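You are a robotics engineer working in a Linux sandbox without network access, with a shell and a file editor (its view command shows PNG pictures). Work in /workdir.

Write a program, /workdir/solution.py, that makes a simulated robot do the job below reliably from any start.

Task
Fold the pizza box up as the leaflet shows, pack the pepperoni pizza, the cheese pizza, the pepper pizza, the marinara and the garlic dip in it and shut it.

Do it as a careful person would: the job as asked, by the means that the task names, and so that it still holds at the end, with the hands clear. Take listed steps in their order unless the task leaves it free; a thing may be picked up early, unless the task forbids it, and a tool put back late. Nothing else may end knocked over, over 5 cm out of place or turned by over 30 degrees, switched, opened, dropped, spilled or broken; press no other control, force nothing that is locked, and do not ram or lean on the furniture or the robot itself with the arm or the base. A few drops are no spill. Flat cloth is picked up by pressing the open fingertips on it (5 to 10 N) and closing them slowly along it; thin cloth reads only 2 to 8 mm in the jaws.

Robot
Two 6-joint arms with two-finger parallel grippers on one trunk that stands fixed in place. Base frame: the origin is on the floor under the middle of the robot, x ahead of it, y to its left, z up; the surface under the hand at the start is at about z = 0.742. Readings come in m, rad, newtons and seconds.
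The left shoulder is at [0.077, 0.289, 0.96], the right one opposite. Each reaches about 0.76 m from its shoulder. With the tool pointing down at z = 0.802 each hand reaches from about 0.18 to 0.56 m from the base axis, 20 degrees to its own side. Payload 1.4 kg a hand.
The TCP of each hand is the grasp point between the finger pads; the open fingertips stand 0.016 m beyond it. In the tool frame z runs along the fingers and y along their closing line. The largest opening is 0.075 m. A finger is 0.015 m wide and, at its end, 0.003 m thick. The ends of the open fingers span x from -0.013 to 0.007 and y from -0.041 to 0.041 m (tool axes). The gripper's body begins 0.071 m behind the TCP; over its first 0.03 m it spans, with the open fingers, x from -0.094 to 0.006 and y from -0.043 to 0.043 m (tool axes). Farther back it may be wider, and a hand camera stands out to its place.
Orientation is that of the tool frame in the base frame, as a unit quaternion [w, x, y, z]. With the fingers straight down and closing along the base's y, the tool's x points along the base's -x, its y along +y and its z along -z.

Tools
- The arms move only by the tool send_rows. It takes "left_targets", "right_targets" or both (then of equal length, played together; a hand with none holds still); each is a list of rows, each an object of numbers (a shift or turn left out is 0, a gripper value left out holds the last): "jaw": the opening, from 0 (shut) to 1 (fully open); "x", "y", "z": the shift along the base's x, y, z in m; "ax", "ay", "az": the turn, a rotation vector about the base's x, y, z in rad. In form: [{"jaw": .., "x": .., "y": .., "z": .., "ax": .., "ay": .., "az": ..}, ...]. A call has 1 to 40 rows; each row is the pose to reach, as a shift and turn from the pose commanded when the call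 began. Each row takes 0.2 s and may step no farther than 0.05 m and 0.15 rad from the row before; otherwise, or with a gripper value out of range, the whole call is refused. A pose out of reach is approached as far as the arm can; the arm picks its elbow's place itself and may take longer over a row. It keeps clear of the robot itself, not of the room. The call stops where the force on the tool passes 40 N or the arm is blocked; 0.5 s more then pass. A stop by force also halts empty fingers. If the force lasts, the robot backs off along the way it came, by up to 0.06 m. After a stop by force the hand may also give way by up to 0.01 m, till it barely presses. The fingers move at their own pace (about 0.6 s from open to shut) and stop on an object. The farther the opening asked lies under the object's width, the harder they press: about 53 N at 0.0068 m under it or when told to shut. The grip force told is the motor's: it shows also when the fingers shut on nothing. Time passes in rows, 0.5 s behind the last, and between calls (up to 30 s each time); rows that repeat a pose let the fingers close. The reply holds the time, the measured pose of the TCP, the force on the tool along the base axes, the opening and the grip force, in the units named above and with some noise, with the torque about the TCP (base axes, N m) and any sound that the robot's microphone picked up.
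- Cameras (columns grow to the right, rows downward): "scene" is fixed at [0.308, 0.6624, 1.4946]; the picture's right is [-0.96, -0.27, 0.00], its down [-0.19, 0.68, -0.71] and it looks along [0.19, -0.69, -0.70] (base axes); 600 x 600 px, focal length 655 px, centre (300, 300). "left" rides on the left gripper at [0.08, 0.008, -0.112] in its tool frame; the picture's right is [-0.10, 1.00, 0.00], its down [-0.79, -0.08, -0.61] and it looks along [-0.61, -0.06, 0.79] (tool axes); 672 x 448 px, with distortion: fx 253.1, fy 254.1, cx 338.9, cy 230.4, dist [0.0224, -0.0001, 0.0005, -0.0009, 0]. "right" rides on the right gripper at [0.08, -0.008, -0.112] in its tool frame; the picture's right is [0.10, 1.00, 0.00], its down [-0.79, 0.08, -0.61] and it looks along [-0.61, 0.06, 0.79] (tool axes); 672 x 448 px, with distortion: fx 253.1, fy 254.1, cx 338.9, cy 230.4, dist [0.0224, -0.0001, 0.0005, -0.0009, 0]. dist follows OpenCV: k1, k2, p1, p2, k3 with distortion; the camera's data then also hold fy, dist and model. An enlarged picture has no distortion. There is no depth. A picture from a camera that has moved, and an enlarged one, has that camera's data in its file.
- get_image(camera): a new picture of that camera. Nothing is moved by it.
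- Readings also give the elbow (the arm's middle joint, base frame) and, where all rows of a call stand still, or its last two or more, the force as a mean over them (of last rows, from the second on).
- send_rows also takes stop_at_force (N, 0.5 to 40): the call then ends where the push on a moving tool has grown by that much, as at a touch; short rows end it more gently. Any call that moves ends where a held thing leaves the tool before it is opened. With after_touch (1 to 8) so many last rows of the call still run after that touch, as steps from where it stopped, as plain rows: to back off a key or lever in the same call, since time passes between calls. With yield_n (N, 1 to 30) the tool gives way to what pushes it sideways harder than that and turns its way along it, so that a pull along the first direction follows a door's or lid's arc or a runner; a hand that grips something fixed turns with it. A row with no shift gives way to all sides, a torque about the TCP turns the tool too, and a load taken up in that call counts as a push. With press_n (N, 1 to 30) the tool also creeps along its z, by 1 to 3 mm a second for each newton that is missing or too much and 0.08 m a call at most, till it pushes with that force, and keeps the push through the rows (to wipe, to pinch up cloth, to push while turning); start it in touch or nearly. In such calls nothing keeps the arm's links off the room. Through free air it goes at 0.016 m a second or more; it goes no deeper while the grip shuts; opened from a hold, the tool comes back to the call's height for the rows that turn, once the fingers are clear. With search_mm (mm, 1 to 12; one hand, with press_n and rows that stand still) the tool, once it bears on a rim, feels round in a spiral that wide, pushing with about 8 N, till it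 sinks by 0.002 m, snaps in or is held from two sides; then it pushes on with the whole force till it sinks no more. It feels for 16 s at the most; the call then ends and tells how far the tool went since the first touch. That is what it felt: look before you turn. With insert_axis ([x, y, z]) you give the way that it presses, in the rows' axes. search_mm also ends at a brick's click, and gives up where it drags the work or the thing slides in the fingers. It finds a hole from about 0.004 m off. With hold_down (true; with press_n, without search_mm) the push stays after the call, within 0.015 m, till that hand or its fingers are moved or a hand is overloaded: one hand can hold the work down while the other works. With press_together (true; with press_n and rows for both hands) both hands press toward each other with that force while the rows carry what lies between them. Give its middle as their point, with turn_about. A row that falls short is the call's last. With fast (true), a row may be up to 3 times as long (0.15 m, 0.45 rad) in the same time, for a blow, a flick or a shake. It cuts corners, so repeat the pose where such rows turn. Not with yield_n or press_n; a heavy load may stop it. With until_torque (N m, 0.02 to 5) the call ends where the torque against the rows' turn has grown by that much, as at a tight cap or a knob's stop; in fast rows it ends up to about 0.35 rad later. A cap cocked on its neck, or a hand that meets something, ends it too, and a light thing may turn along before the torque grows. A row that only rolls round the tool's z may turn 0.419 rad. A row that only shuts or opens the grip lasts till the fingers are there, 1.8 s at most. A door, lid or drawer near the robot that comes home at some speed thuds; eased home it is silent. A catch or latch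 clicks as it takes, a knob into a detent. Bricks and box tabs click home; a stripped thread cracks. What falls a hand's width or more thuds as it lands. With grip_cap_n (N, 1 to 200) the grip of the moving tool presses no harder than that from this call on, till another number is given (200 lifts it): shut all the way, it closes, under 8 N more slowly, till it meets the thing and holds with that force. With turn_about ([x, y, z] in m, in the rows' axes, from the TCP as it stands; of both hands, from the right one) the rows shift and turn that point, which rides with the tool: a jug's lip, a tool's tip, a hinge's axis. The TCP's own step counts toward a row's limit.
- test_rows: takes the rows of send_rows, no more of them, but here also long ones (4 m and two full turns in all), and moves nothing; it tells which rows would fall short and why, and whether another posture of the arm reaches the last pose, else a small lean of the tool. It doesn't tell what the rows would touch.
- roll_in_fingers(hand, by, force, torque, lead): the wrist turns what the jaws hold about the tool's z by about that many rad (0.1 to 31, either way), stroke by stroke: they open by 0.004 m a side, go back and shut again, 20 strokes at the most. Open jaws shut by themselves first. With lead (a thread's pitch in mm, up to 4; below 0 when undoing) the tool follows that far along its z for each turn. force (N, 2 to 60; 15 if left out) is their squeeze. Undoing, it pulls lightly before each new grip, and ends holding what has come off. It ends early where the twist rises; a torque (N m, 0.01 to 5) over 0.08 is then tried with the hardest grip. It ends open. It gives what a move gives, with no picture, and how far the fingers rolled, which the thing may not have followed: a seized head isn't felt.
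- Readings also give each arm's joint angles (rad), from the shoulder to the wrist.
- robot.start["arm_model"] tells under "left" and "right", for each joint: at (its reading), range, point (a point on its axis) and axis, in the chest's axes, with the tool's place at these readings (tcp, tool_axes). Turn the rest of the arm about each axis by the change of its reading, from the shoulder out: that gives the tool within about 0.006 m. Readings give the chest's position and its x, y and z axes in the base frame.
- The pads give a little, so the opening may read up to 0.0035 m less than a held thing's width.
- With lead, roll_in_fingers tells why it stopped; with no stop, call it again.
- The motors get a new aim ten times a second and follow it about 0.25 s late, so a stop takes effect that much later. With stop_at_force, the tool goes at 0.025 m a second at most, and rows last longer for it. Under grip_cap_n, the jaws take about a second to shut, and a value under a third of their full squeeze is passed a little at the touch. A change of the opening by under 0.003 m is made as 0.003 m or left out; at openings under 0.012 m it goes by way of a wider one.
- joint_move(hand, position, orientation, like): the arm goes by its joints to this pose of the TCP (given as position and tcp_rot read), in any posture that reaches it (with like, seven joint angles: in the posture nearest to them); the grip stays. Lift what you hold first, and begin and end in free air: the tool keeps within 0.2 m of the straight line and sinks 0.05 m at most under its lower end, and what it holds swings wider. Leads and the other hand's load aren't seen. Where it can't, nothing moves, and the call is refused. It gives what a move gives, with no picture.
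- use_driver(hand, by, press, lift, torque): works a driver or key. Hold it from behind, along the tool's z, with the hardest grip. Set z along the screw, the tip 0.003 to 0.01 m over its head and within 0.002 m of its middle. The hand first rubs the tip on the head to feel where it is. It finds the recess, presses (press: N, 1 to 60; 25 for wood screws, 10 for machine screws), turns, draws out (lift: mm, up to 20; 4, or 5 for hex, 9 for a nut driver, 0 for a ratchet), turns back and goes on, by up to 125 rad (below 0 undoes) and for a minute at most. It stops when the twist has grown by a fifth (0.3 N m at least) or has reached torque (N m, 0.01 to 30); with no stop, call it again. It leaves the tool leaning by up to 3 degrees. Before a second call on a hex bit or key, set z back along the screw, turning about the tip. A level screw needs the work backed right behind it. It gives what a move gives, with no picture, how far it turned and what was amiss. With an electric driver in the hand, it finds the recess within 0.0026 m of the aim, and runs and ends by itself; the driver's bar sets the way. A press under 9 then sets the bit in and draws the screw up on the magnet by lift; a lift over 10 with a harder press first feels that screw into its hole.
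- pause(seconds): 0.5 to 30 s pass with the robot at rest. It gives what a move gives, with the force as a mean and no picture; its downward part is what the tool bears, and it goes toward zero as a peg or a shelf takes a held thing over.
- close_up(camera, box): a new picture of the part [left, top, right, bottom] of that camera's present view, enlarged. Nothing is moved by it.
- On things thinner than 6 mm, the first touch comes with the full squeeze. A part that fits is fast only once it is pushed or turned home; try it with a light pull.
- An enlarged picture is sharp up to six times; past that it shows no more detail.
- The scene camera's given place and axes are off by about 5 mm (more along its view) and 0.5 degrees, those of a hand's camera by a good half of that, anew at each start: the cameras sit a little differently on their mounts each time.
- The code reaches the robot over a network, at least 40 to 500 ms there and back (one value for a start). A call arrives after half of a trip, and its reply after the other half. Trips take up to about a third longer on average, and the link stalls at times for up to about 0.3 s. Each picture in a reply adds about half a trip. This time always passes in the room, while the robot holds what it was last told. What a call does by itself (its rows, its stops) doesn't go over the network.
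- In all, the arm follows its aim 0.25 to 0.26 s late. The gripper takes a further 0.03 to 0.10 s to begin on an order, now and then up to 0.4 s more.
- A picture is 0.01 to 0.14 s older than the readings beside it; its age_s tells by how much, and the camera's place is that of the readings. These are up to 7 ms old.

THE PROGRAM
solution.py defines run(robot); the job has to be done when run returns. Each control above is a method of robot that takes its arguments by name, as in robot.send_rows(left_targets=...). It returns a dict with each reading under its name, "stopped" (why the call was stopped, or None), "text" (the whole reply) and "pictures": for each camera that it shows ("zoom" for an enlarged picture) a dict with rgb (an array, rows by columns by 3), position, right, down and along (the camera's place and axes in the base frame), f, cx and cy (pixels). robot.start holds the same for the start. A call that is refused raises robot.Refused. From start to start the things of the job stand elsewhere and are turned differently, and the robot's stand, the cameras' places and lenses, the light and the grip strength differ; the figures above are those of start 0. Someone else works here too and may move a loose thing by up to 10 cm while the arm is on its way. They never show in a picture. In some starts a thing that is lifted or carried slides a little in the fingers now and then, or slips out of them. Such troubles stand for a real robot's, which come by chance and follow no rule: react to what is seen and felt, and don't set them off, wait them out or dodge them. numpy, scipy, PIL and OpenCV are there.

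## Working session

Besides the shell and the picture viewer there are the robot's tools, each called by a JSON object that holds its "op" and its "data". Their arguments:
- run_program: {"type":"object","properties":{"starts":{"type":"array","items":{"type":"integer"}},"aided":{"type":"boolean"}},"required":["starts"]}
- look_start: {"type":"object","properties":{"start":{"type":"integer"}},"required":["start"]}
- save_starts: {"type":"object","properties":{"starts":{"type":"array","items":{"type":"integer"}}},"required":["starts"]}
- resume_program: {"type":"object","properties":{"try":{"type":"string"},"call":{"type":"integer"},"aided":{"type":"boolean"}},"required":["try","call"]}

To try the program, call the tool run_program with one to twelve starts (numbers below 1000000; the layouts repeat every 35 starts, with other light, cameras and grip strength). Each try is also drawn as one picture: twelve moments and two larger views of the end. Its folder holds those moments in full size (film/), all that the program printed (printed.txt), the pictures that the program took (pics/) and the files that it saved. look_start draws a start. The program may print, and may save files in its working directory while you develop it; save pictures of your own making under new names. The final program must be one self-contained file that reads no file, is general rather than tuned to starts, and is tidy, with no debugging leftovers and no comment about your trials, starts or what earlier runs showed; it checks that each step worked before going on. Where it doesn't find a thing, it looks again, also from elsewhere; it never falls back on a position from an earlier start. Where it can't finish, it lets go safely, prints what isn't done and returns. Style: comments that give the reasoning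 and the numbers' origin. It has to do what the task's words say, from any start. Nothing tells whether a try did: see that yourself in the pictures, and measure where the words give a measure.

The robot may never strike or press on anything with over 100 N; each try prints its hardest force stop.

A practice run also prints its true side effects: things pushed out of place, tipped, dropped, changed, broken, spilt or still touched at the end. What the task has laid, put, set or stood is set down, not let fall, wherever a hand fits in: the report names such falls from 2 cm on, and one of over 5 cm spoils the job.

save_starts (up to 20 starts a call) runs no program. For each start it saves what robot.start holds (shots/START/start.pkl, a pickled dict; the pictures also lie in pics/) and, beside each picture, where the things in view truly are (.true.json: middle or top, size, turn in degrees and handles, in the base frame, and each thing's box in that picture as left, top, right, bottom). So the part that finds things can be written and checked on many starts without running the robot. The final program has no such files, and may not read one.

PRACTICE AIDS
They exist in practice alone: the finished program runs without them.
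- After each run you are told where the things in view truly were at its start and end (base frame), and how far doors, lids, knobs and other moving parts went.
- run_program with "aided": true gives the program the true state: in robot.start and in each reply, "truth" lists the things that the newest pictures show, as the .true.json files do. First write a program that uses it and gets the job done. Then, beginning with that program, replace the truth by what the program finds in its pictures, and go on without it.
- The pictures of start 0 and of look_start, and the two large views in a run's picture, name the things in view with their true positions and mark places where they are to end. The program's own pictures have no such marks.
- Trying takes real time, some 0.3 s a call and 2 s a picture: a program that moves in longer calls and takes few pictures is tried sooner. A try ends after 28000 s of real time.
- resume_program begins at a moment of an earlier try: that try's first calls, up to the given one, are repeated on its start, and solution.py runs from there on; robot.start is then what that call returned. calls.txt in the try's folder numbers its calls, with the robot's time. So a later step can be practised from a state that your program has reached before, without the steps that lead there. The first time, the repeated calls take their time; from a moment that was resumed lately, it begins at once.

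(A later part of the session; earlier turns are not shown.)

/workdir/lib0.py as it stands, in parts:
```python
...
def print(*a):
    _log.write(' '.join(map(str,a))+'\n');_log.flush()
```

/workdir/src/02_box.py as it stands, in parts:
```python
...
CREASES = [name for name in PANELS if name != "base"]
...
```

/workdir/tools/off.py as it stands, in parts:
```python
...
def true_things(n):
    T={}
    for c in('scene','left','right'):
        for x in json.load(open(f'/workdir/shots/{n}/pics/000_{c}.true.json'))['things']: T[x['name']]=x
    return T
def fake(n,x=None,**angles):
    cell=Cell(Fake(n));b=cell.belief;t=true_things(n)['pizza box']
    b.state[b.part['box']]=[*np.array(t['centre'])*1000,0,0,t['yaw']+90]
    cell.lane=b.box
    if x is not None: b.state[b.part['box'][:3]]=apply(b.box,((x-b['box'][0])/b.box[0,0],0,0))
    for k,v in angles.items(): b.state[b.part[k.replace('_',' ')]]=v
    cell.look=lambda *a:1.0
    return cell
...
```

```bash
cd /workdir && cat src/08_motion.py
```

```text
# ---------------------------------------------------------------------------------------------
# Moving. The joints are springs with friction, so the command has to lead the wanted path by
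# the friction's dead band, and a push is made by leading it farther still.
# ---------------------------------------------------------------------------------------------

OPEN = 75.0
DOWN = np.diag([-1.0, 1.0, -1.0])    # fingers down, closing along y, camera toward the robot
DEAD_BAND = np.radians([0.26, 0.62, 0.56, 0.37, 0.3, 0.41])    # lag of each joint in free moves
STIFFNESS = np.array([80.0, 80, 80, 10, 10, 10])               # N m per rad
LONGEST_LEAD = np.radians(21)    # a joint that lags by 30 degrees counts as blocked
OTHER = {"left": "right", "right": "left"}
# Spots of the blank where one hand may pin it to the table while the other one works.
ON_BASE = mirrored([(-25, 35), (5, 30), (20, 35), (30, 35), (28, 18)])
ANYWHERE = mirrored([(-150, 70), (-105, 75), (0, 30), (105, 70), (170, 105), (235, 105)])

# One pose on a path: the tool's true pose, the opening, the fingertips' push (N) and twist (N m),
# whether the jaws squeeze what holds them that far apart, the crease angles that differ by then,
# and the corners of what is carried, in the tool frame.
NO_PUSH = np.zeros(6)
Step = namedtuple("Step", "tool gap push squeeze folds load", defaults=[NO_PUSH, False, {}, np.zeros((0, 3))])


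def fingers_at(frame, point, rotation=np.eye(3), gap=0.0, push=(0, 0, 0), **more):
    """The step that has the middle of the fingertips at a point of a frame, turned from straight down."""
    return Step(frame @ pose(point, rotation @ DOWN) @ pose(-TIP), gap, np.r_[frame[:3, :3] @ push, 0, 0, 0], **more)


def leaning(bearing, lean):
    """The turn that swings the fingertips from straight down toward a bearing."""
    return rz(bearing) @ ry(-lean) @ rz(-bearing)


def drawn_back(step, distance):
    return step._replace(tool=step.tool @ pose((0, 0, -distance)), push=NO_PUSH)


def raised(step, height):
    return step._replace(tool=pose((0, 0, height)) @ step.tool, push=NO_PUSH)


def bearing_on(step, point, force):
    """The step with a push and twist that amount to this force at a point of what is held."""
    return step._replace(push=np.r_[force, np.cross(point - apply(step.tool, TIP), force) / 1000])


def blend(first, last, share):
    return last._replace(tool=between(first.tool, last.tool, share), gap=first.gap + share * (last.gap - first.gap),
                         push=first.push + share * (last.push - first.push))


def rows_between(first, last, speed):
    """A step for each row of 0.2 s; a radian counts as 200 mm and a newton as 2 mm."""
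    way = max(np.linalg.norm(last.tool[:3, 3] - first.tool[:3, 3]), abs(last.gap - first.gap) / 2,
              200 * np.linalg.norm(rotvec(last.tool[:3, :3] @ first.tool[:3, :3].T)),
              2 * np.linalg.norm(last.push - first.push))
    count = max(1, int(np.ceil(way / min(0.2 * speed, 28) - 1e-6)))
    return [blend(first, last, (row + 1) / count) for row in range(count)]


def lead_for(chain, joints, push):
    """By how much the joints have to be commanded ahead to push so."""
    tool, points, axes = chain.forward(joints)
    lead = (np.cross(axes, apply(tool, TIP) - points) @ push[:3] / 1000 + axes @ push[3:]) / STIFFNESS
    return lead / max(1, np.abs(lead).max() / LONGEST_LEAD)


class Trouble(Exception):
    """A step of the job didn't work."""


class Arm:
    """Turns paths of the true tool into the rows of one hand."""

    def __init__(self, hand, belief):
        self.hand, self.belief, self.chain = hand, belief, belief.chains[hand]
        self.step = Step(belief.tool(hand), belief.gap(hand))
        self.squeeze_to = 0.0    # the opening that is ordered for the rest of the present squeeze
        self.take_over()

    def take_over(self):
        """Go on from where the arm is."""
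        self.command = read_pose(self.belief.reading, self.hand)
        self.joints = self.belief.joints(self.hand)
        self.heading = np.zeros(6)    # from -1 to 1: the way that each joint last went
        self.step = self.step._replace(tool=self.belief.tool(self.hand), push=NO_PUSH)

    def aimed(self):
        """The present step, with the tool where the newest calibration puts it."""
        return self.step._replace(tool=self.belief.tool_at(self.hand, self.joints), folds={})

    def advance(self, step):
        """The pose to command for the next step."""
        joints = self.belief.joints_for(self.hand, step.tool)
        self.heading = np.clip(self.heading + (joints - self.joints) / np.radians(0.15), -1, 1)
        self.joints, self.step = joints, step
        lead = self.heading * DEAD_BAND + lead_for(self.chain, joints, step.push)
        return self.chain.forward(self.chain.within(joints + lead))[0]

    def error(self):
        """From the joints to where they should be."""
        return self.joints - self.belief.joints(self.hand)

    def amend(self, share):
        """The robot doesn't tell its command, and changes it where a row falls short: infer it from the error."""
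        self.command = self.chain.forward(self.chain.solve(self.command) - share * self.error())[0]

    def lag(self):
        """From the fingertips to where they should be."""
        return apply(self.step.tool, TIP) - apply(self.belief.tool(self.hand), TIP)

    def push_for(self, shift):
        """The push that bends the arm by this much at the fingertips."""
        tool, points, axes = self.chain.forward(self.joints)
        levers = np.cross(axes, apply(tool, TIP) - points)
        return np.linalg.solve(levers.T / STIFFNESS @ levers / 1000 + 0.5 * np.eye(3), shift)

    def rows(self, steps):
        """The rows for these steps, and the commands from before the first to after the last."""
        origin, rows, commands = self.command, [], [self.command]
        for step in steps:
            target = self.advance(step)
            size = max(np.linalg.norm(target[:3, 3] - self.command[:3, 3]) / 49,    # a row's limits
                       np.linalg.norm(rotvec(target[:3, :3] @ self.command[:3, :3].T)) / 0.148)
            self.command = between(self.command, target, 1 / max(size, 1))
            self.squeeze_to *= step.squeeze
            values = np.r_[(self.command[:3, 3] - origin[:3, 3]) / 1000, rotvec(self.command[:3, :3] @ origin[:3, :3].T),
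                           np.clip((self.squeeze_to if step.squeeze else step.gap) / OPEN, 0, 1)]
            rows.append(dict(zip(("x", "y", "z", "ax", "ay", "az", "jaw"), values.tolist())))
            commands.append(self.command)
        return rows, commands


class Planner:
    """Rates the paths of one hand by the room that they leave."""

    # The robot refuses to bring a hand nearer to its trunk than this.
    TRUNK = staticmethod(distance_to([(np.eye(4), block((-200, -450, 0), (168, 450, 868)))]
                                     + [(pose((60, y, 0)), block((-85, -85, 0), (85, 85, 1020))) for y in (300, -300)]))

    def __init__(self, cell, hand, touching=(), other_joints=(None,)):
        self.belief, self.hand, self.chain = cell.belief, hand, cell.belief.chains[hand]
        self.other = distance_to([part for joints in other_joints for part in self.belief.arm_solids(OTHER[hand], joints)])
        self.clutter = distance_to(cell.clutter(any(name in FOOD for name in touching)))
        self.things = cell.tall_things() + [(place, solid(FOOD[name].corners)) for name, place in cell.food.items() if name not in touching]
        self.things += [(self.belief.box, block((-200, -200, 0), (300, 200, 215)))] * cell.lost    # its lid may stand anywhere
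        self.apart = np.array([name not in touching for name in PANELS])
        self.boxes, self.postures = {}, {}

    def joints(self, step):
        key = step.tool.tobytes()
        if key not in self.postures:
            self.postures[key] = self.belief.joints_for(self.hand, step.tool)
        return self.postures[key]

    def card(self, folds):
        """The distance to the panels and other things that are not to be touched, and the points of the panels' edges."""
        key = tuple((name, np.asarray(value).tobytes()) for name, value in folds.items())
        if key not in self.boxes:
            solids = itertools.compress(zip(self.belief.panels(folds).values(), PANEL_SOLIDS), self.apart)
            self.boxes[key] = distance_to([*solids, *self.things]), self.belief.edges(folds)[self.apart[EDGE_PANEL]]
        return self.boxes[key]

    def cost(self, step, wanted=5.0):
        """0 where there is room on all sides; it grows with the square of what is lacking."""
        joints = self.joints(step)
        local = hand_points(step.gap)
        points = apply(step.tool, local)
        _, _, elbow, wrist, motor, _ = self.chain.forward(joints)[1]
        links = np.r_[np.linspace(elbow, wrist, 6), [motor]]
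        robot = min(self.TRUNK(points), self.TRUNK(links) - 45, self.other(points) - 15, self.other(links) - 60)
        if np.linalg.norm(step.push) > 8:    # the robot goes by the commanded pose
            commanded = self.chain.forward(joints + lead_for(self.chain, joints, step.push))[0]
            robot = min(robot, max(self.TRUNK(apply(commanded, local)), 0.5))
        to_panels, edges = self.card(step.folds)
        card = min(to_panels(np.r_[points, apply(step.tool, step.load)]), to_panels(links) - 38, distance_to(hand_solids(step.tool, step.gap))(edges))
        table = points[local[:, 2] < -10, 2].min() - self.belief["box"][2]
        shortfalls = (wanted - card, wanted - table, (15 - robot) / 5, 3 * (2 - robot), (wanted - self.clutter(points)) / 4)
        return np.sum(np.maximum(shortfalls, 0) ** 2)

    def rating(self, dislike, make, wanted, gather):
        """Ever sharper lower bounds of a path's cost: the joints' room comes first, as it is quickly told."""
        steps, room, worst = sum(make(), []), np.inf, 0
        for step in (steps[0], *steps[:0:-1]):
            room = min(room, self.chain.room(self.joints(step)))
            cost = dislike + max(8 - room, 0) ** 2 / 4 if room > 1.5 else np.inf
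            yield cost
        for step in steps:
            worst = gather((worst, self.cost(step, wanted)))
            yield cost + worst

    def best(self, options, wanted=5.0, gather=max, limit=np.inf):
        """Of (dislike, function that makes a path's parts), the least sum of dislike and cost, and that function."""
        queue = sorted((dislike, number, make, self.rating(dislike, make, wanted, gather))
                       for number, (dislike, make) in enumerate(options))
        while queue and queue[0][0] < limit:
            bound, number, make, rating = heapq.heappop(queue)
            higher = next((cost for cost in rating if cost > bound), None)
            if higher is None:
                return bound, make
            heapq.heappush(queue, (higher, number, make, rating))
        return np.inf, None


def nearer_hand(point):
    return "left" if point[1] > -40 else "right"


def just(*parts):
    """The function that makes a path of these parts."""
    return lambda: parts


class Cell:
    """The robot with what it knows of the table."""

    TABLE_GUESS = 742.0    # from the task; the true height is found by the cameras
    TOO_TIGHT = 100.0      # the cost of a path that cuts 5 mm into the card

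    def __init__(self, robot):
        self.robot = robot
        self.belief = Belief(robot.start, {hand: Chain(robot.start, hand) for hand in HANDS})
        self.belief.state[self.belief.part["box"][:3]] = 380, 0, self.TABLE_GUESS    # the middle of the arms' reach
        self.arms = {hand: Arm(hand, self.belief) for hand in HANDS}
        self.scene = View("scene", robot.start["pictures"]["scene"])
        self.clicks, self.last_moved, self.lost = 0, None, False
        self.lane = None    # the blank's first pose: the strip of table along it is known to be clear
        self.farthest = None    # the greatest x and y at which food has been seen
        self.loose, self.packed = {}, {}    # where food last lay outside the box, and where it lies in the box's frame

    def clutter(self, among_food):
        """Beside the lane lie other things, none taller than the box's walls."""
        sides = ((165, -5 if among_food else 30), (-655, 50))
        return [(self.lane, block((-300, y, -50), (500, y + 500, height))) for y, height in sides]

    def tall_things(self):
        """The leaflet may stand right behind the food, leaning back, and other things to the left of it."""
        if self.farthest is None:
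            return []
        corner = pose((*self.farthest, self.belief["box"][2]))
        return [(corner @ pose((55, 0, 0), ry(20)), block((0, -150, -20), (300, 400, 350))),
                *((corner, block((-600, left, -20), (100, 500, height))) for left, height in ((55, 38), (145, 75)))]

    @property
    def food(self):
        return {**self.loose, **{name: self.belief.box @ place for name, place in self.packed.items()}}

    def put_food(self, name, place):
        inside = inverse(self.belief.box) @ place
        if np.all(np.abs(inside[:3, 3]) < (HALF_X, HALF_Y, 30)):
            self.packed[name] = inside
        else:
            self.loose[name] = place
            self.packed.pop(name, None)
            self.farthest = place[:2, 3] if self.farthest is None else np.maximum(self.farthest, place[:2, 3] - 4)

    def call(self, control, **arguments):
        reply = self.belief.reading = getattr(self.robot, control)(**arguments)
        self.clicks += " ".join(re.findall(r"heard:.*", reply["text"])).count("click")
        return reply

    def move(self, hand, steps, speed=120, rest=0, **options):
        """Take a hand through a list of steps at about this speed (mm/s), then rest so many rows."""
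        arm, fine, self.last_moved = self.arms[hand], [], hand
        for first, last in zip([arm.aimed(), *steps], steps):
            fine += rows_between(first, last, speed)
        fine += fine[-1:] * rest
        if min(arm.chain.room(self.belief.joints_for(hand, step.tool)) for step in fine) < -3:
            raise Trouble(f"a path is out of the {hand} arm's reach")
        while fine:
            rows, commands = arm.rows(fine[:40])
            reply = self.call("send_rows", **{hand + "_targets": rows}, **options)
            done = len(rows)
            barred = re.search(r"row (\d+): the arm would meet.*?short by ([\d.]+) m", reply["text"])
            if reply["stopped"]:
                arm.take_over()
                row = re.search(r"row (\d+)", reply["stopped"])
                # Card that turns between the jaws lets them close, which the robot takes for a loss.
                if not (row and "left the tool" in reply["stopped"]):
                    raise Trouble(reply["stopped"])
                done = max(1, int(row[1]))
            elif barred:    # the robot keeps clear of itself, and ends the call there
                done = int(barred[1])
                way = np.linalg.norm((commands[done] - commands[done - 1])[:3, 3])
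                arm.command = between(commands[done], commands[done - 1], min(1000 * float(barred[2]) / max(way, 1), 1))
            elif f"row {done}:" in reply["text"]:
                arm.amend(1)
            fine = fine[done:]

    def settle(self, hand, steps, speed=60):
        """Go to each of these steps in free air as exactly as the joints' friction allows."""
        arm = self.arms[hand]
        for step in steps:
            self.move(hand, [step], speed, rest=1)
            for _ in range(4):
                askew = rotvec(step.tool[:3, :3] @ self.belief.tool(hand)[:3, :3].T)
                if np.linalg.norm(arm.lag()) < 2.5 and np.linalg.norm(askew) < np.radians(0.7):
                    break
                arm.amend(0.6)
                self.move(hand, [step], rest=1)

    def work(self, hand, steps, stride=6, most=12, **options):
        """Go through steps against an unknown resistance, adding the push that the lag calls for."""
        arm, extra = self.arms[hand], np.zeros(6)
        for first, last in zip([arm.aimed(), *steps], steps):
            count = int(np.ceil(np.linalg.norm(last.tool[:3, 3] - first.tool[:3, 3]) / stride + 0.1))
            for row in range(count):
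                step = blend(first, last, (row + 1) / count)
                for _ in range(3):
                    self.move(hand, [step._replace(push=step.push + extra)], speed=50, **options)
                    extra[:3] += 0.7 * arm.push_for(arm.lag())
                    extra *= most / max(np.linalg.norm(extra), most)
                    if np.linalg.norm(arm.lag()) < 4:
                        break
            show(self,hand,f'work {arm.step.push[:3]}')    # DEV

    def go(self, hand, goal):
        """Take a hand through free air, along its joints, leaning the arm back as far as is needed."""
        arm, belief = self.arms[hand], self.belief
        first, last = (arm.chain.within(joints, 0.03, 27) for joints in (arm.joints, belief.joints_for(hand, goal.tool)))

        def way(lift, spread):
            swerve = np.radians([-spread, -lift, 0, 0, 0, 0])
            corners = [first, first + swerve * (0, 1, 1, 1, 1, 1), (first + last) / 2 + swerve,
                       last + swerve * (0, 1, 1, 1, 1, 1), last]
            path = [joints for a, b in zip(corners, corners[1:])
                    for joints in np.linspace(a, b, 1 + int(np.ceil(np.linalg.norm((b - a) * (2, 2, 2, 1, 1, 1)) / 0.1)))[1:]]
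            return [[goal._replace(tool=belief.tool_at(hand, joints), folds={}) for joints in [first, *path]]]

        options = [(0.1 * (lift + spread), partial(way, lift, spread)) for lift in (0, 6, 12, 20, 30, 42) for spread in (0, 20)]
        _, make = Planner(self, hand).best(options, wanted=15, gather=sum)
        if make is None:
            raise Trouble(f"the {hand} arm finds no way")
        self.move(hand, make()[0][-4:0:-3][::-1] + [goal], rest=1)
        arm.amend(1 if np.abs(arm.error()).max() > np.radians(1) else 0.3)

    def parking(self, hand):
        side = 1 if hand == "left" else -1
        return fingers_at(np.eye(4), (330, side * 380, self.TABLE_GUESS + 170), ry(-15), gap=40)

    def lift_off(self, hand):
        step = self.arms[hand].aimed()
        self.move(hand, [raised(step, 0), raised(step, 65)], speed=70)

    def park(self, hand):
        step, goal = self.arms[hand].aimed(), self.parking(hand)
        if step.push.any():    # it holds the box for the other hand, which came last and goes first
            self.park(OTHER[hand])
            self.lift_off(hand)
        if np.linalg.norm(step.tool[:3, 3] - goal.tool[:3, 3]) > 40:
            self.go(hand, goal)

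    def let_go(self):
        """After trouble, hands that are down at the work ease off, open up, back away and rise over the walls, the holding one last."""
        for hand in sorted(HANDS, key=lambda hand: hand != self.last_moved):
            step = Step(self.belief.tool(hand), min(self.belief.gap(hand) + 25 * self.arms[hand].step.squeeze, OPEN))
            back, table = drawn_back(step, 60), self.belief["box"][2]
            if apply(step.tool, TIP)[2] < table + 120:
                with contextlib.suppress(Trouble):
                    self.move(hand, [step, back], speed=50)
                    self.move(hand, [raised(back, max(table + 80 - apply(back.tool, TIP)[2], 0))], speed=50)

    def hold_path(self, spot, bearing, lean, heading, work):
        """Shut fingers pin this spot of the box to the table, while the other hand takes the steps of its work."""
        step = fingers_at(self.belief.box, spot, rz(bearing) @ ry(-lean) @ rz(heading), push=(0, 0, -20))
        height = apply(self.belief.box, spot)[2] + CARD / 2 - apply(step.tool, hand_points(0))[:, 2].min()
        step = step._replace(tool=raised(step, height).tool)
        return [raised(step, 65)], [raised(step, 0), step], [step._replace(folds=other.folds) for other in work]

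    def choose_hold(self, hand, spots, parts, limit):
        """The cost and the best way to pin the box down, clear of the other hand's path."""
        belief, work = self.belief, [step for part in parts for step in part[::-4]]
        frames = panel_poses(belief.angles)
        level = [name for name, frame in frames.items()
                 if np.abs(apply(frame, [(x, y, 0) for x, y in PANELS[name][3]])[:, 2]).max() < 6]
        spots = [apply(frames[name], (*spot, 0)) for spot in spots for name in level if outside(name, np.array(spot)) < 0]
        options = [(lean / 20, partial(self.hold_path, spot, bearing, lean, heading, work)) for spot, bearing, lean, heading
                   in itertools.product(spots, range(-150, 151, 30), (15, 30, 45, 58), range(-180, 180, 45))]
        planner = Planner(self, hand, level, [belief.joints_for(OTHER[hand], step.tool) for step in work])
        return planner.best(options, 10, limit=limit)

    def choose(self, options, touching=(), hands=HANDS, held=(), limit=TOO_TIGHT):
        """The cost, hand and path that are best, the other hand being parked or holding the box down.

        The options are in one list for both hands or in a list for each.
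        """
        best = np.inf, None, None, None
        for hand in hands:
            parked = self.belief.joints_for(OTHER[hand], self.parking(OTHER[hand]).tool)
            cost, make = Planner(self, hand, touching, [parked]).best(options[hand] if hand in options else options, limit=limit)
            more, hold = self.choose_hold(OTHER[hand], held, make(), limit - cost) if held and make else (0, None)
            if cost + more < limit:
                limit, best = cost + more, (cost + more, hand, make, hold)
        return best

    def reach_for(self, options, touching=(), hands=HANDS, held=()):
        """Go to the start of the best path and look. Gives the hand and the function that makes the path."""
        unmoved = False
        for _ in range(4):
            cost, hand, make, hold = self.choose(options, touching, hands, held)
            if make is None:
                raise Trouble("no arm can get there")
            note('chose',hand,f'{cost:.1f}',make.func.__name__,brief(make.args[1:]),hold and hold.args[0])    # DEV
            place, other = self.belief["box"][:2], OTHER[hand]
            self.park(hand if hold else other)
            there = not hold or self.arrive(other, hold()[0][0], place, unmoved)
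            if hold and there:
                self.move(other, hold()[1], speed=50)
            if there and self.arrive(hand, make()[0][0], place, unmoved):
                return hand, make
            self.belief.box_may_slide(8)
            self.inspect(hand)
            unmoved = np.linalg.norm(self.belief["box"][:2] - place) < 8
        raise Trouble("the box doesn't stay in its place")

    def arrive(self, hand, step, place, lenient):
        """Go to a step near the box, and tell whether the box is still in its place.

        The arm's errors change with its posture, so a box that hasn't moved can seem a centimetre off.
        """
        self.go(hand, step)
        self.belief.box_may_slide(2)
        if not self.belief.see_box(self.picture(hand), 0.6):
            return lenient
        return np.linalg.norm(self.belief["box"][:2] - place) < (16 if lenient else 8)

    def check_pinch(self, hand):
        if not 1 < self.belief.gap(hand) < 9:
            raise Trouble(f"the {hand} hand has missed the card")

    def wait(self, seconds):
        while seconds > 0:
            self.call("pause", seconds=float(np.clip(seconds, 0.5, 30)))
            seconds -= 30

    def picture(self, camera):
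        return View(camera, self.robot.get_image(camera=camera)["pictures"][camera])

    def close_up(self, point, radius):
        """The scene camera's enlarged picture of a ball round a point."""
        scene = self.scene
        local = apply(inverse(scene.stated), point)
        half = min(scene.focal[0] * radius / local[2], scene.size[0] / 2)
        middle = np.clip(scene.project(local), half, scene.size - half)
        box = [int(value) for value in (*(middle - half), *(middle + half))]
        return View("scene", self.robot.close_up(camera="scene", box=box)["pictures"]["zoom"])

    def view_of(self, hand, point, distance, heading):
        """A hand camera's picture of a point, from as steeply above as the arm allows."""
        # The point is to show in the half of the picture that the gripper leaves free.
        camera, sight, options = (80, 0, -112), ry(-24)[:, 2], []
        distances = (distance, distance + 50, distance + 100) if self.lost else (distance,)
        for twist, bearing, lean, distance in itertools.product(range(-90, 91, 30), range(-180, 180, 45), (5, 18, 32, 48), distances):
            rotation = leaning(bearing, lean) @ rz(twist) @ DOWN
            step = Step(pose(point - rotation @ (distance * sight + camera), rotation), OPEN)
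            slant = np.degrees(np.arccos(-rotation[2] @ sight))
            if slant < 58:
                options.append((slant / 9.5 + abs(twist - heading) / 20, just([step])))
        _, make = Planner(self, hand).best(options, wanted=20, limit=300)
        if make is None:
            raise Trouble(f"the {hand} hand finds no place to look from")
        self.go(hand, make()[0][0])
        return self.picture(hand)

    def inspect(self, hand, views=1):
        """Look at the box from one place after another, till so many views have shown it and all its creases are known.

        From one place alone, a flap can look the same at two angles.
        """
        belief = self.belief
        for _ in range(2):
            seen = 0
            for heading in (90, 0, -60, 40):
                self.park(OTHER[hand])
                points = belief.edges({})
                if seen and belief.vague():
                    points = np.r_[points[carried_edges(*belief.vague())], [belief["box"][:3]]]
                with contextlib.suppress(Trouble):
                    view = self.view_of(hand, (points.min(0) + points.max(0)) / 2, 290, heading)
                    seen += belief.see_box(view) or not seen and find_box(belief, view)
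                self.lost = not seen
                if seen >= views and not belief.vague():
                    break
                hand = nearer_hand(belief["box"])
            if seen:
                return
            self.park(hand)
            self.lost = not find_box(belief, self.picture("scene"))
        raise Trouble("the box isn't to be found")

    def tip(self, hand, finger=0):
        """Where a fingertip is in the box's frame."""
        tip = TIP + (0, finger * self.belief.gap(hand) / 2, 0)
        return apply(inverse(self.belief.box) @ self.belief.tool(hand), tip)
```

```bash
cd /workdir && cat src/12_food.py src/13_pack.py
```

```text
# ---------------------------------------------------------------------------------------------
# Finding the food by the outline of its top: a pizza's cheese, which is ringed with sauce, and
# a dip's lid. A thing's frame lies in the middle of its foot, with x away from a pizza's crust.
# ---------------------------------------------------------------------------------------------

def ring(radius):
    """Points round a circle, and their outward normals."""
    normals = np.array([(cos(angle), sin(angle)) for angle in range(0, 360, 6)])
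    return radius * normals, normals


def oblong(first, last, half):
    start, end, normals = sides_of([(first, -half), (last, -half), (last, half), (first, half)])
    return np.linspace(start, end, 17, axis=1)[:, 1:-1].reshape(-1, 2), np.repeat(normals, 15, 0)


def prism(points, height):
    return np.array([(x, y, z) for x, y in points for z in (0, height)])


# As measured in pictures: the whole thing's corners, the height of the outline, its points and their normals.
Shape = namedtuple("Shape", "corners level points normals")
PIZZA = Shape(prism(mirrored([(-43, 21), (43, 21)]), 19), 16.0, *oblong(-33, 41, 19))
DIP = Shape(prism(ring(22.5)[0][::5], 21), 21.0, *ring(22.5))
PEPPERONI = PIZZA._replace(    # its cheese also ends at three slices of sausage
    points=np.vstack([PIZZA.points] + [middle + ring(10.3)[0][::3] for middle in ((-20, -2.5), (4, 1), (28, -1))]),
    normals=np.vstack([PIZZA.normals] + 3 * [-DIP.normals[::3]]))
FOOD = {"pepper pizza": PIZZA, "cheese pizza": PIZZA, "pepperoni pizza": PEPPERONI, "garlic dip": DIP, "marinara": DIP}
CHANGES = np.array(list(itertools.product(range(-3, 4), repeat=4)))    # steps in x, y, z and yaw
WELL_SEEN = 0.82    # true outlines mostly score over 0.9, chance ones under 0.75


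def tint(name, colours):
    """How red or yellow colours are, as this thing's top is."""
    if name == "marinara":
        return (colours[..., 0] - colours[..., 1]) / 200
    if name == "garlic dip":
        return (colours[..., :2].min(-1) - 0.8 * colours[..., 2]) / 200
    red, green, blue = np.moveaxis(np.log(colours + 40), -1, 0)
    return np.minimum(red, green) - 0.4 * blue


def named(shape, colours, border):
    """Which of the things of this shape, if any, has these colours along a line over its top, and this one at its border."""
    red, green, blue = border
    hue = 60 * (green - blue) / max(red - min(green, blue), 1)
    if blue > 0.85 * red:
        return None
    if shape is DIP:
        # Both lids bear print, which other round things don't.
        rough = np.abs(np.diff(colours[:, 1], 2)).mean() / red
        return "marinara" if -20 < hue < 15 and rough > 0.026 else "garlic dip" if 35 < hue < 70 and rough > 0.013 else None
    greener = np.log((colours[:, 1] + 10) / (colours[:, 0] + 10) * (red + 10) / (green + 10))
    if not 25 < hue < 70:
        return None
    if np.quantile(np.abs(greener[2:] - greener[:-2]), 0.9) < 0.045:
        return "cheese pizza"
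    return "pepper pizza" if np.quantile(greener, 0.95) > 0.14 else "pepperoni pizza" if np.quantile(greener, 0.3) < -0.06 else None


def likely_places(name, way, colours, seen, step):
    """(row, column, yaw) where the edges in a picture from above best follow a thing's outline."""
    shape, image = FOOD[name], cv2.GaussianBlur(tint(name, colours), (0, 0), 0.8)
    slopes = np.dstack([cv2.Sobel(image, -1, 0, 1), cv2.Sobel(image, -1, 1, 0)]) / 8
    slopes *= cv2.erode(np.float32(seen), np.ones((5, 5)))[..., None] / (np.linalg.norm(slopes, axis=2, keepdims=True) + 0.02)
    half, yaws, scores = int(50 / step), way + np.arange(-90, 90, 5) if shape is not DIP else [way], []
    for yaw in yaws:
        template, rotation = np.zeros((2 * half + 1, 2 * half + 1, 2), np.float32), rz(yaw)[:2, :2]
        np.subtract.at(template, tuple(np.int32(shape.points @ rotation.T / step + half + 0.5).T), shape.normals @ rotation.T)
        scores.append(cv2.matchTemplate(slopes, template, cv2.TM_CCORR) / len(shape.points))
    best = np.max(scores, 0)
    rows, columns = np.nonzero((best > 0.25) & (best == cv2.dilate(best, np.ones((half, half)))))
    order = np.argsort(-best[rows, columns])[:6]
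    return [(row + half, column + half, yaws[np.argmax([score[row, column] for score in scores])])
            for row, column in zip(rows[order], columns[order])]


def fit_food(belief, view, name, guess):
    """Draw a thing's outline onto a picture from a guess of its pose. Gives how well it fits (0 to 1) and the pose."""
    shape, (camera, _) = FOOD[name], belief.camera(view)
    colours = cv2.GaussianBlur(view.rgb.astype(np.float32), (0, 0), 0.7)
    image, to_camera = tint(name, colours), inverse(camera)

    def on_top(place, points):
        return apply(place, np.c_[points, np.full(len(points), shape.level)])

    def sample(picture, points):
        return map_coordinates(picture, view.project(apply(to_camera, points)).T[::-1], order=1, mode="nearest")

    def visible(points):
        hidden = [hides(*part, camera[:3, 3], points, 1) for part in belief.robot_solids(view.camera) + belief.box_solids()]
        return view.within(view.project(apply(to_camera, points))) & ~np.any(hidden, 0)

    def colours_at(points):
        return np.transpose([sample(colours[..., channel], points) for channel in range(3)])

    shown, place = visible(on_top(guess, shape.points + 2 * shape.normals)), guess
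    if shown.mean() < 0.6:
        return 0, guess
    points, normals, spacing, half = shape.points[shown], shape.normals[shown], 0.33, 50
    across = points[:, None] + normals[:, None] * spacing * np.arange(-half, half + 1)[:, None]
    for stride in (2.0, 0.8, 0.3):
        # How steeply the tint falls on the way out across each point, and how far each change would move that point.
        profiles = sample(image, on_top(place, across.reshape(-1, 2))).reshape(len(points), -1)
        falls = np.maximum(-gaussian_filter1d(profiles, 1.5, order=1) / spacing, 0)
        eye = apply(inverse(place), camera[:3, 3])
        slopes = np.c_[normals, np.sum((points - eye[:2]) * normals, 1) / (eye[2] - shape.level),
                       np.radians(points[:, 0] * normals[:, 1] - points[:, 1] * normals[:, 0])]
        changes = stride * CHANGES * (1, 1, 1, shape is not DIP)
        index = np.clip(np.int32(changes @ slopes.T / spacing + half + 0.5), 0, 2 * half)
        merits = gaussian_filter1d(np.log1p(falls / 0.03), 1.5 * stride)[np.arange(len(points)), index].mean(1)
        best = np.argmax(merits - ((place[2, 3] + changes[:, 2] - guess[2, 3]) / 40) ** 2)
        place = place @ pose(changes[best, :3], rz(changes[best, 3]))
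    score = np.tanh(gaussian_filter1d(falls, 3)[np.arange(len(points)), index[best]] / 0.025).mean()
    rim = shape.points[:60]
    *inside, border = (on_top(place, share * rim + (1 - share) * rim.mean(0)) for share in (0.2, 0.35, 0.5, 0.65, 0.85))
    inside, border = (points[visible(points)] for points in (np.vstack(inside), border))
    if len(inside) < 140 or len(border) < 35 or named(shape, colours_at(inside), np.median(colours_at(border), 0)) != name:
        return 0, guess
    return score * min(shown.mean() + 0.15, 1), place


def find_food(belief, view, expected, middle, reach):
    """The poses of the food that a picture shows within reach of a point, or where it is expected."""
    step, found = 2.0, {}
    xs, ys = (np.arange(value - reach, value + reach, step) for value in middle[:2])
    height = belief["box"][2] + 22    # the tops, be it on the board, on the table or in the box
    colours, seen = from_above(belief, view, xs, ys, height)
    for name, shape in FOOD.items():
        # A crust is hard to tell from the board. It is taken to start on the left; 8 mm of error would do no harm.
        way = yaw_of(expected[name]) if name in expected else -90
        fits = [fit_food(belief, view, name, pose((xs[row], ys[column], height - shape.level), rz(yaw)))
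                for row, column, yaw in likely_places(name, way, colours, seen, step)]
        if name in expected:
            score, place = fit_food(belief, view, name, expected[name])
            fits.append((score + 0.12, place))
        score, place = max(fits, key=lambda fit: fit[0], default=(0, None))
        tell_food(name,fits)    # DEV
        if score > WELL_SEEN:
            found[name] = place
    return found


def note_food(cell, view, middle, reach=190):
    """Take in the food that a picture shows, and give its names."""
    found = find_food(cell.belief, view, cell.food, middle, reach)
    for name, place in found.items():
        cell.put_food(name, place)
    return set(found)


def look_for(cell, name):
    """Look where a thing last was or else behind the other food, also with the scene camera, and then all over the table."""
    first = sorted((place[:3, 3] + (40, 0, 0) for place in cell.loose.values()), key=lambda point: point[0])[-1:]
    spots = 3 * ([cell.food[name][:3, 3]] if name in cell.food else first)
    spots += [apply(cell.lane, (x, y, 0)) for y in (250, 120, 380, 0) for x in (-20, 120, 260)]
    for number, spot in enumerate(spots):
        hand = nearer_hand(spot)
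        cell.park(OTHER[hand])
        with contextlib.suppress(Trouble):
            view = cell.view_of(hand, spot + (0, 0, 20), 220, (0, -60, 60)[number % 3])
            cell.belief.see_box(view)
            if name in note_food(cell, view, spot):
                return
        if number % 3 == 2 and name in note_food(cell, cell.close_up(spot, 330), spot, 330):
            return
    raise Trouble(f"the {name} isn't to be found")


# ---------------------------------------------------------------------------------------------
# Packing. The pizzas lie side by side against the back ears and the dips in front of them, which
# leaves a few millimetres along the walls for the lid's flaps.
# ---------------------------------------------------------------------------------------------

# Soft food dents from 7 N on. The jaws close slowly only when told to shut all the way under a
# cap, and they go in steps of 3 mm, which pass the cap by up to 3 N on a pizza.
PIZZA_GRIP, DIP_GRIP = 2.5, 4.0
CARRIED = 78.0     # the foot of a thing clears the walls at this height, even if it has slid in the fingers
# The way of each thing's foot into its place. It comes down where there is room and is then
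# moved up to its neighbour, so that the arm's errors of 2 or 3 mm don't add up.
WAYS_IN = {"pepper pizza": [(14, -42, 6), (31, -54, 4)],
           "cheese pizza": [(14, 5, 6), (31, -7, 4)],
           "pepperoni pizza": [(14, 51, 6), (31, 49, 4)],
           **{name: [(x, y, z) for x, z in ((-41, 66), (-34, 56), (-34, 28), (-46, 26), (-46, 6), (-35, 4))]
              for name, y in (("marinara", -40), ("garlic dip", 40))}}


def food_hold(slant):
    """The tool's pose on a thing: the middle of the pads' lowest part over its middle, the tips 3 mm above its foot."""
    tool = pose((0, 0, 0), ry(-slant) @ DOWN) @ pose((4, 0, -6))
    return pose((0, 0, 3 - apply(tool, FINGER_POINTS)[:, 2].min())) @ tool


def breadth(name):
    return np.ptp(FOOD[name].corners[:, 1])


def put_path(belief, name, hold):
    """From over the box into a thing's place, and away."""
    way = WAYS_IN[name]
    steps = [Step(belief.box @ pose(point) @ hold, breadth(name) - 4, squeeze=True)
             for point in [(*way[0][:2], CARRIED), *way, (*way[-1][:2], -1)]]
    free = Step(steps[-1].tool, breadth(name) + 5)
    return steps[:1], steps[1:], [free, raised(free, CARRIED)]


def bring_path(belief, name, hold, held, over):
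    """Lift a thing, turn it beside the box, and take it across the left wall in front of the ears and the lid."""
    lifted = raised(held, over.tool[2, 3] - held.tool[2, 3])
    first, last = (apply(inverse(belief.box) @ step.tool, TIP)[1] for step in (held, over))
    beside = over._replace(tool=pose((min(first, HALF_Y + 65) - last) * belief.box[:3, 1]) @ over.tool)
    steps = [lifted, *rows_between(lifted, beside, 140), *rows_between(beside, over, 140)]
    return [step._replace(load=apply(inverse(hold), FOOD[name].corners)) for step in steps]


def pack_path(cell, name, twist, slant, askew, aside):
    """Take a thing into the box. Where the hand comes askew or aside, to miss a neighbour, the jaws set that right.

    In the box the fingers are meant to nudge the neighbours, so those steps are rated with narrower jaws.
    """
    hold = food_hold(slant)
    held = Step(cell.food[name] @ pose((0, 0, 0), rz(twist + askew)) @ hold, breadth(name) - 4, squeeze=True)
    around = Step(held.tool @ pose((0, aside, 0)), breadth(name) + (8 if name in cell.packed else 20 + abs(askew) / 3))
    over, down, leave = put_path(cell.belief, name, hold)
    return ([raised(around, 60), raised(around, 26)], [around, held], bring_path(cell.belief, name, hold, held, over[0]),
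            [step._replace(gap=20) for step in down + leave])


def pack_options(cell, name):
    ways = [(twist, 0, 0) for twist in range(0, 360, 20)]
    if FOOD[name] is not DIP:
        ways = itertools.product((0, 180), (0, -12, 12), [0] if name in cell.packed else (0, -6, 6))
    return [(abs(askew) / 2 + abs(aside) + abs(slant - 15) / 8, partial(pack_path, cell, name, twist, slant, askew, aside))
            for (twist, askew, aside), slant in itertools.product(ways, (-8, 0, 8, 15, 25, 35))]


def rake_path(cell, name, twist, distance, rotation):
    """The flat of the shut fingers comes down on one side of a thing and moves it this far."""
    frame, corners = cell.food[name] @ pose((0, 0, 0), rz(twist)), FOOD[name].corners @ rz(twist)
    behind, drawn = (fingers_at(frame, (corners[:, 0].max() + 16 - way, 0, 6) - 3 * rotation[:, 0], rotation) for way in (0, distance))
    leave = [raised(blend(behind, drawn, 1 - 20 / distance), 8), raised(drawn, 60)]
    load = apply(inverse(drawn.tool) @ frame, 0.8 * corners + (16 - distance, 0, 0))    # it may brush along a neighbour
    return [raised(behind, 60), raised(behind, 24)], [behind, drawn._replace(load=load)], leave


def reach_for_food(cell, name, options):
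    """Go to just over a thing and look, till it is seen to lie where the hand went.

    Glare or the box may hide it from there; then it will do that a look from elsewhere has shown it unmoved.
    """
    def lies_at(place):
        return np.abs(apply(cell.food[name], FOOD[name].corners) - apply(place, FOOD[name].corners)).max() < 10

    unmoved = False
    for _ in range(5):
        place = cell.food[name]
        cost, hand, make, _ = cell.choose(options, (name, "base"))
        if make is None:
            raise Trouble(f"no arm can get at the {name}")
        note('chose',hand,f'{cost:.1f}',make.func.__name__,brief(make.args[2:]),None)    # DEV
        cell.park(OTHER[hand])
        cell.go(hand, make()[0][0])
        cell.settle(hand, make()[0][1:])
        seen = name in note_food(cell, cell.picture(hand), place[:3, 3])
        if lies_at(place) if seen else unmoved:
            return hand, make
        cell.lift_off(hand)
        if not seen:
            look_for(cell, name)
        unmoved = lies_at(place)
    raise Trouble(f"the {name} doesn't stay in its place")


def holds(cell, hand, name):
    return -12 < cell.belief.gap(hand) - breadth(name) < 5


def grip_food(cell, hand, name, step):
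    """Close on a thing and then keep that opening: jaws that are left told to shut tighten now and then, and dent it."""
    arm = cell.arms[hand]
    arm.squeeze_to = 0
    cell.move(hand, [step], rest=10, grip_cap_n=DIP_GRIP if FOOD[name] is DIP else PIZZA_GRIP)
    show(cell,hand,'held')    # DEV
    if not holds(cell, hand, name):
        raise Trouble(f"the {name} isn't in the {hand} hand")
    arm.squeeze_to = cell.belief.gap(hand) - 0.5


def check_held(cell, hand, name):
    if cell.belief.reading[hand + "_finger_force"] < 0.6:    # it has come loose or is gone
        grip_food(cell, hand, name, cell.arms[hand].aimed())


def aim_at_box(cell, hand, name, hold):
    """From over the box, see where it stands, and follow it if it has been moved."""
    belief = cell.belief
    for _ in range(4):
        check_held(cell, hand, name)
        view, before = cell.picture(hand), belief["box"][:2]
        belief.box_may_slide(3)
        seen = belief.see_box(view, 0.6) or find_box(belief, view) or find_box(belief, cell.picture("scene"))
        if seen and np.linalg.norm(belief["box"][:2] - before) < 8:
            return
        cell.move(hand, [raised(put_path(belief, name, hold)[0][0], 0 if seen else 50)])
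    raise Trouble("the box isn't to be found")


def rake(cell, name, moves, leans):
    """Make the best of these moves (dislike, twist, distance) with the best of these leans (bearing, lean)."""
    options = [(dislike + lean / 8, partial(rake_path, cell, name, twist, distance, leaning(bearing, lean) @ rz(heading)))
               for (dislike, twist, distance), (bearing, lean), heading in itertools.product(moves, leans, (90, -90))]
    hand, make = reach_for_food(cell, name, options)
    near, draw, leave = make()
    cell.settle(hand, near[1:])
    cell.move(hand, draw + leave, speed=40)
    cell.put_food(name, pose(draw[1].tool[:3, 3] - draw[0].tool[:3, 3]) @ cell.food[name])
    look_for(cell, name)


def draw_nearer(cell, name, farthest):
    """Bring a thing within this distance of an arm's foot. A leaning finger reaches 120 mm farther than the jaws."""
    distance = min(np.linalg.norm((cell.food[name][:3, 3] - arm.chain.points[0])[:2]) for arm in cell.arms.values())
    if distance > farthest:
        twists = (90, -90) if FOOD[name] is not DIP else range(0, 360, 30)
        rake(cell, name, [(0, twist, distance - farthest + 50) for twist in twists], [(0, lean) for lean in (22, 30, 38, 45)])


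def push_apart(cell, name, least):
    """Where other food leaves a finger less room than this, push a pizza lengthways out of the row."""
    others = [(place, solid(FOOD[other].corners)) for other, place in cell.food.items() if other != name]

    def room(shift):
        return distance_to(others)(apply(cell.food[name], [(shift + x, y, 10) for x in (-10, 0, 10) for y in (-21, 21)]))

    if FOOD[name] is not DIP and name not in cell.packed and room(0) < least:
        moves = [(distance / 5 + 3 * max(20 - room((16 - distance) * cos(twist)), 0), twist, distance)
                 for twist, distance in itertools.product((0, 180), (45, 60, 75, 90))]
        rake(cell, name, moves, list(itertools.product((0, 90, -90), (5, 20, 32, 45))))


def take(cell, hand, name, near, around, held):
    """Come down round a thing and grip it. Gives how far the fingers have ended from their aim."""
    arm = cell.arms[hand]
    cell.settle(hand, near[1:])
    cell.move(hand, [around], speed=50, rest=1)
    show(cell,hand,'around')    # DEV
    # Friction can hold a stretched arm over a centimetre high, so it is led on for as long as it follows.
    high = np.inf
    while 3 < -arm.lag()[2] < high - 1.5:
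        high = -arm.lag()[2]
        arm.amend(0.6)
        cell.move(hand, [around], rest=1)
        show(cell,hand,'lower')    # DEV
    if -arm.lag()[2] > 8:
        raise Trouble(f"the {hand} hand has come down on something")
    grip_food(cell, hand, name, held)
    return -arm.lag()


def pack(cell, name, attempt):
    belief = cell.belief
    look_for(cell, name)
    push_apart(cell, name, 14 if attempt else 8)
    draw_nearer(cell, name, 550 if attempt < 2 else 510)
    options = pack_options(cell, name)
    places = [in_lane(cell, x, yaw, left) for x in (370, 330, 410) for yaw, left in ((-20, 15), (0, 0), (-35, 25))]
    make_room(cell, places, partial(cell.choose, options, (name, "base")), 200)
    hand, make = reach_for_food(cell, name, options)
    near, (around, held), carry, _ = make()
    twist, hold = make.args[2], food_hold(make.args[3])
    try:
        miss = take(cell, hand, name, near, around, held) @ (held.tool @ inverse(hold))[:3, :3]
        hold = pose(miss * (1, 0, 1)) @ hold    # across, the jaws have centred it
        cell.move(hand, carry, speed=140, rest=2)
        aim_at_box(cell, hand, name, hold)
        over, down, leave = put_path(belief, name, hold)
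        cell.settle(hand, over)
        check_held(cell, hand, name)
        cell.move(hand, down, speed=40, rest=2)
    except Trouble:
        now = cell.arms[hand].aimed()
        if now.squeeze and holds(cell, hand, name):    # take it back
            cell.move(hand, [raised(now, carry[0].tool[2, 3] - now.tool[2, 3]), carry[0], held], speed=80, rest=1)
        cell.move(hand, [cell.arms[hand].aimed()._replace(gap=max(around.gap, belief.gap(hand) + 4), squeeze=False)], rest=3)
        raise
    show(cell,hand,'down')    # DEV
    cell.move(hand, leave[:1], rest=4)
    cell.move(hand, leave[1:], speed=50)
    cell.put_food(name, down[-1].tool @ inverse(hold) @ pose((0, 0, 0), rz(-twist)))
    belief.box_may_slide(4)
    look_for(cell, name)


def room_round(cell, name):
    """The least room between a thing and the walls, less what the lid's flaps take."""
    if name not in cell.packed:
        return -np.inf
    x, y, z = apply(cell.packed[name], FOOD[name].corners).T
    return min(x.min() + 64, HALF_X + 2 - x.max(), 83 - np.abs(y).max(), 32 - z.max())


def repack_dips(cell):
    """Move back the dips that have slid to where the lid's front flap comes down, and tell whether there were any."""
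    dips = [name for name in WAYS_IN if FOOD[name] is DIP]
    for name in dips:
        look_for(cell, name)
    strays = [name for name in dips if room_round(cell, name) < 0.5]
    for name in strays:
        pack(cell, name, 0)
    return bool(strays)
```

```bash
cd /workdir && ls -d runs/100* 2>/dev/null | head -20; ls; cat tools/load.py; cat mk fin
```

```text
runs/100_start20
runs/100_start21
runs/100_start22
runs/100_start23
runs/100_start24
runs/100_start25
runs/100_start26
runs/100_start27
runs/100_start28
runs/100_start29
runs/100_start30
runs/100_start31
dry
exp.py
exp0.py
exp_drop.py
exp_full.py
exp_gentle.py
exp_grip.py
exp_lid.py
exp_tumble.py
fin
last
lib0.py
m.pkl
mk
old
pics
runs
set.pkl
shots
solution.py
src
start0
tools
v
import glob,pickle,os,sys,time
exec(''.join(open(f).read() for f in sorted(glob.glob('/workdir/src/[0-9]*.py'))))
np.set_printoptions(precision=1,suppress=True,linewidth=200)
note=print
def recs(d):
    f=open(d+'/rec.pkl','rb');R=[]
    while True:
        try: R.append(pickle.load(f))
        except EOFError: return R
def newest(): return max(glob.glob('/workdir/runs/*'),key=os.path.getmtime)
#!/bin/bash
# mk exp.py : builds a development solution.py
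cd /workdir; cat src/[0-9]*.py src/dev.py ${1:-exp.py} > solution.py; python3 -c "import ast;ast.parse(open('solution.py').read())"
#!/bin/bash
# builds the final solution.py
cd /workdir; cat src/[0-9]*.py | grep -v '# DEV' > solution.py; python3 -c "exec(open('solution.py').read())"; wc solution.py
```

```bash
cd /workdir && cat runs/100_start25/printed.txt; ls runs/100_start25; ls runs/100_start25/pics | tail -8; ls runs/100_start25/film; tail -20 runs/100_start25/calls.txt | cut -c1-200
```

```text
Trouble when trying to pack the pepper pizza: no arm can get at the pepper pizza
Trouble when trying to pack the pepper pizza: no arm can get at the pepper pizza
Trouble when trying to pack the pepper pizza: no arm can get at the pepper pizza
Trouble when trying to pack the pepper pizza: no arm can get at the pepper pizza
Trouble when trying to pack the pepper pizza: no arm can get at the pepper pizza
Stopped: five attempts have failed. Not done: pack the pepper pizza; pack the cheese pizza; pack the pepperoni pizza; pack the marinara; pack the garlic dip; shut the lid.
calls.txt
film
film.png
pics
printed.txt
solution.py
775_right.json
775_right.png
778_left.json
778_left.png
780_left.json
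780_left.png
783_right.json
783_right.png
00_0s.png
01_37s.png
02_97s.png
03_200s.png
04_329s.png
05_498s.png
06_855s.png
07_1212s.png
08_1500s.png
09_1776s.png
10_2264s.png
11_2573s.png
706 2514.7 s send_rows
707 2518.8 s send_rows
708 2518.9 s get_image
709 2523.1 s send_rows
710 2527.8 s send_rows
711 2527.9 s get_image
712 2532.9 s send_rows
713 2533.0 s get_image
714 2539.7 s send_rows
715 2543.7 s send_rows
716 2543.9 s get_image
717 2548.1 s send_rows
718 2552.8 s send_rows
719 2552.9 s get_image
720 2558.0 s send_rows
721 2558.1 s get_image
722 2564.8 s send_rows
723 2568.8 s send_rows
724 2569.0 s get_image
725 2573.2 s send_rows
```

```bash
cd /workdir && cat > /tmp/t25.py <<'E'
import os;os.environ['OPENBLAS_NUM_THREADS']='1'
exec(open('/workdir/tools/off.py').read())
A=dict(left=88,right=88,left_front_ear=88,right_front_ear=88,left_back_ear=90,right_back_ear=90,front=88,back=42,lid=2,left_flap=90,right_flap=90,lip=65)
print(list(CREASES))
c=fake(25,**A)
for k,t in true_things(25).items(): print(k,np.round(np.array(t['centre'])*1000),t.get('yaw'),t['size'])
E
python3 /tmp/t25.py
```

```text
['front', 'top', 'inner', 'back', 'lid', 'lip', 'left', 'left back ear', 'left front ear', 'left flap', 'right', 'right back ear', 'right front ear', 'right flap']
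pizza box [ 305. -141.  748.] -87.0 [0.183, 0.153, 0.003]
pepperoni pizza [556. 114. 764.] -84.0 [0.086, 0.042, 0.019]Traceback (most recent call last):
  File "/tmp/t25.py", line 6, in <module>
    for k,t in true_things(25).items(): print(k,np.round(np.array(t['centre'])*1000),t.get('yaw'),t['size'])
                                                                  ~^^^^^^^^^^
KeyError: 'centre'
```

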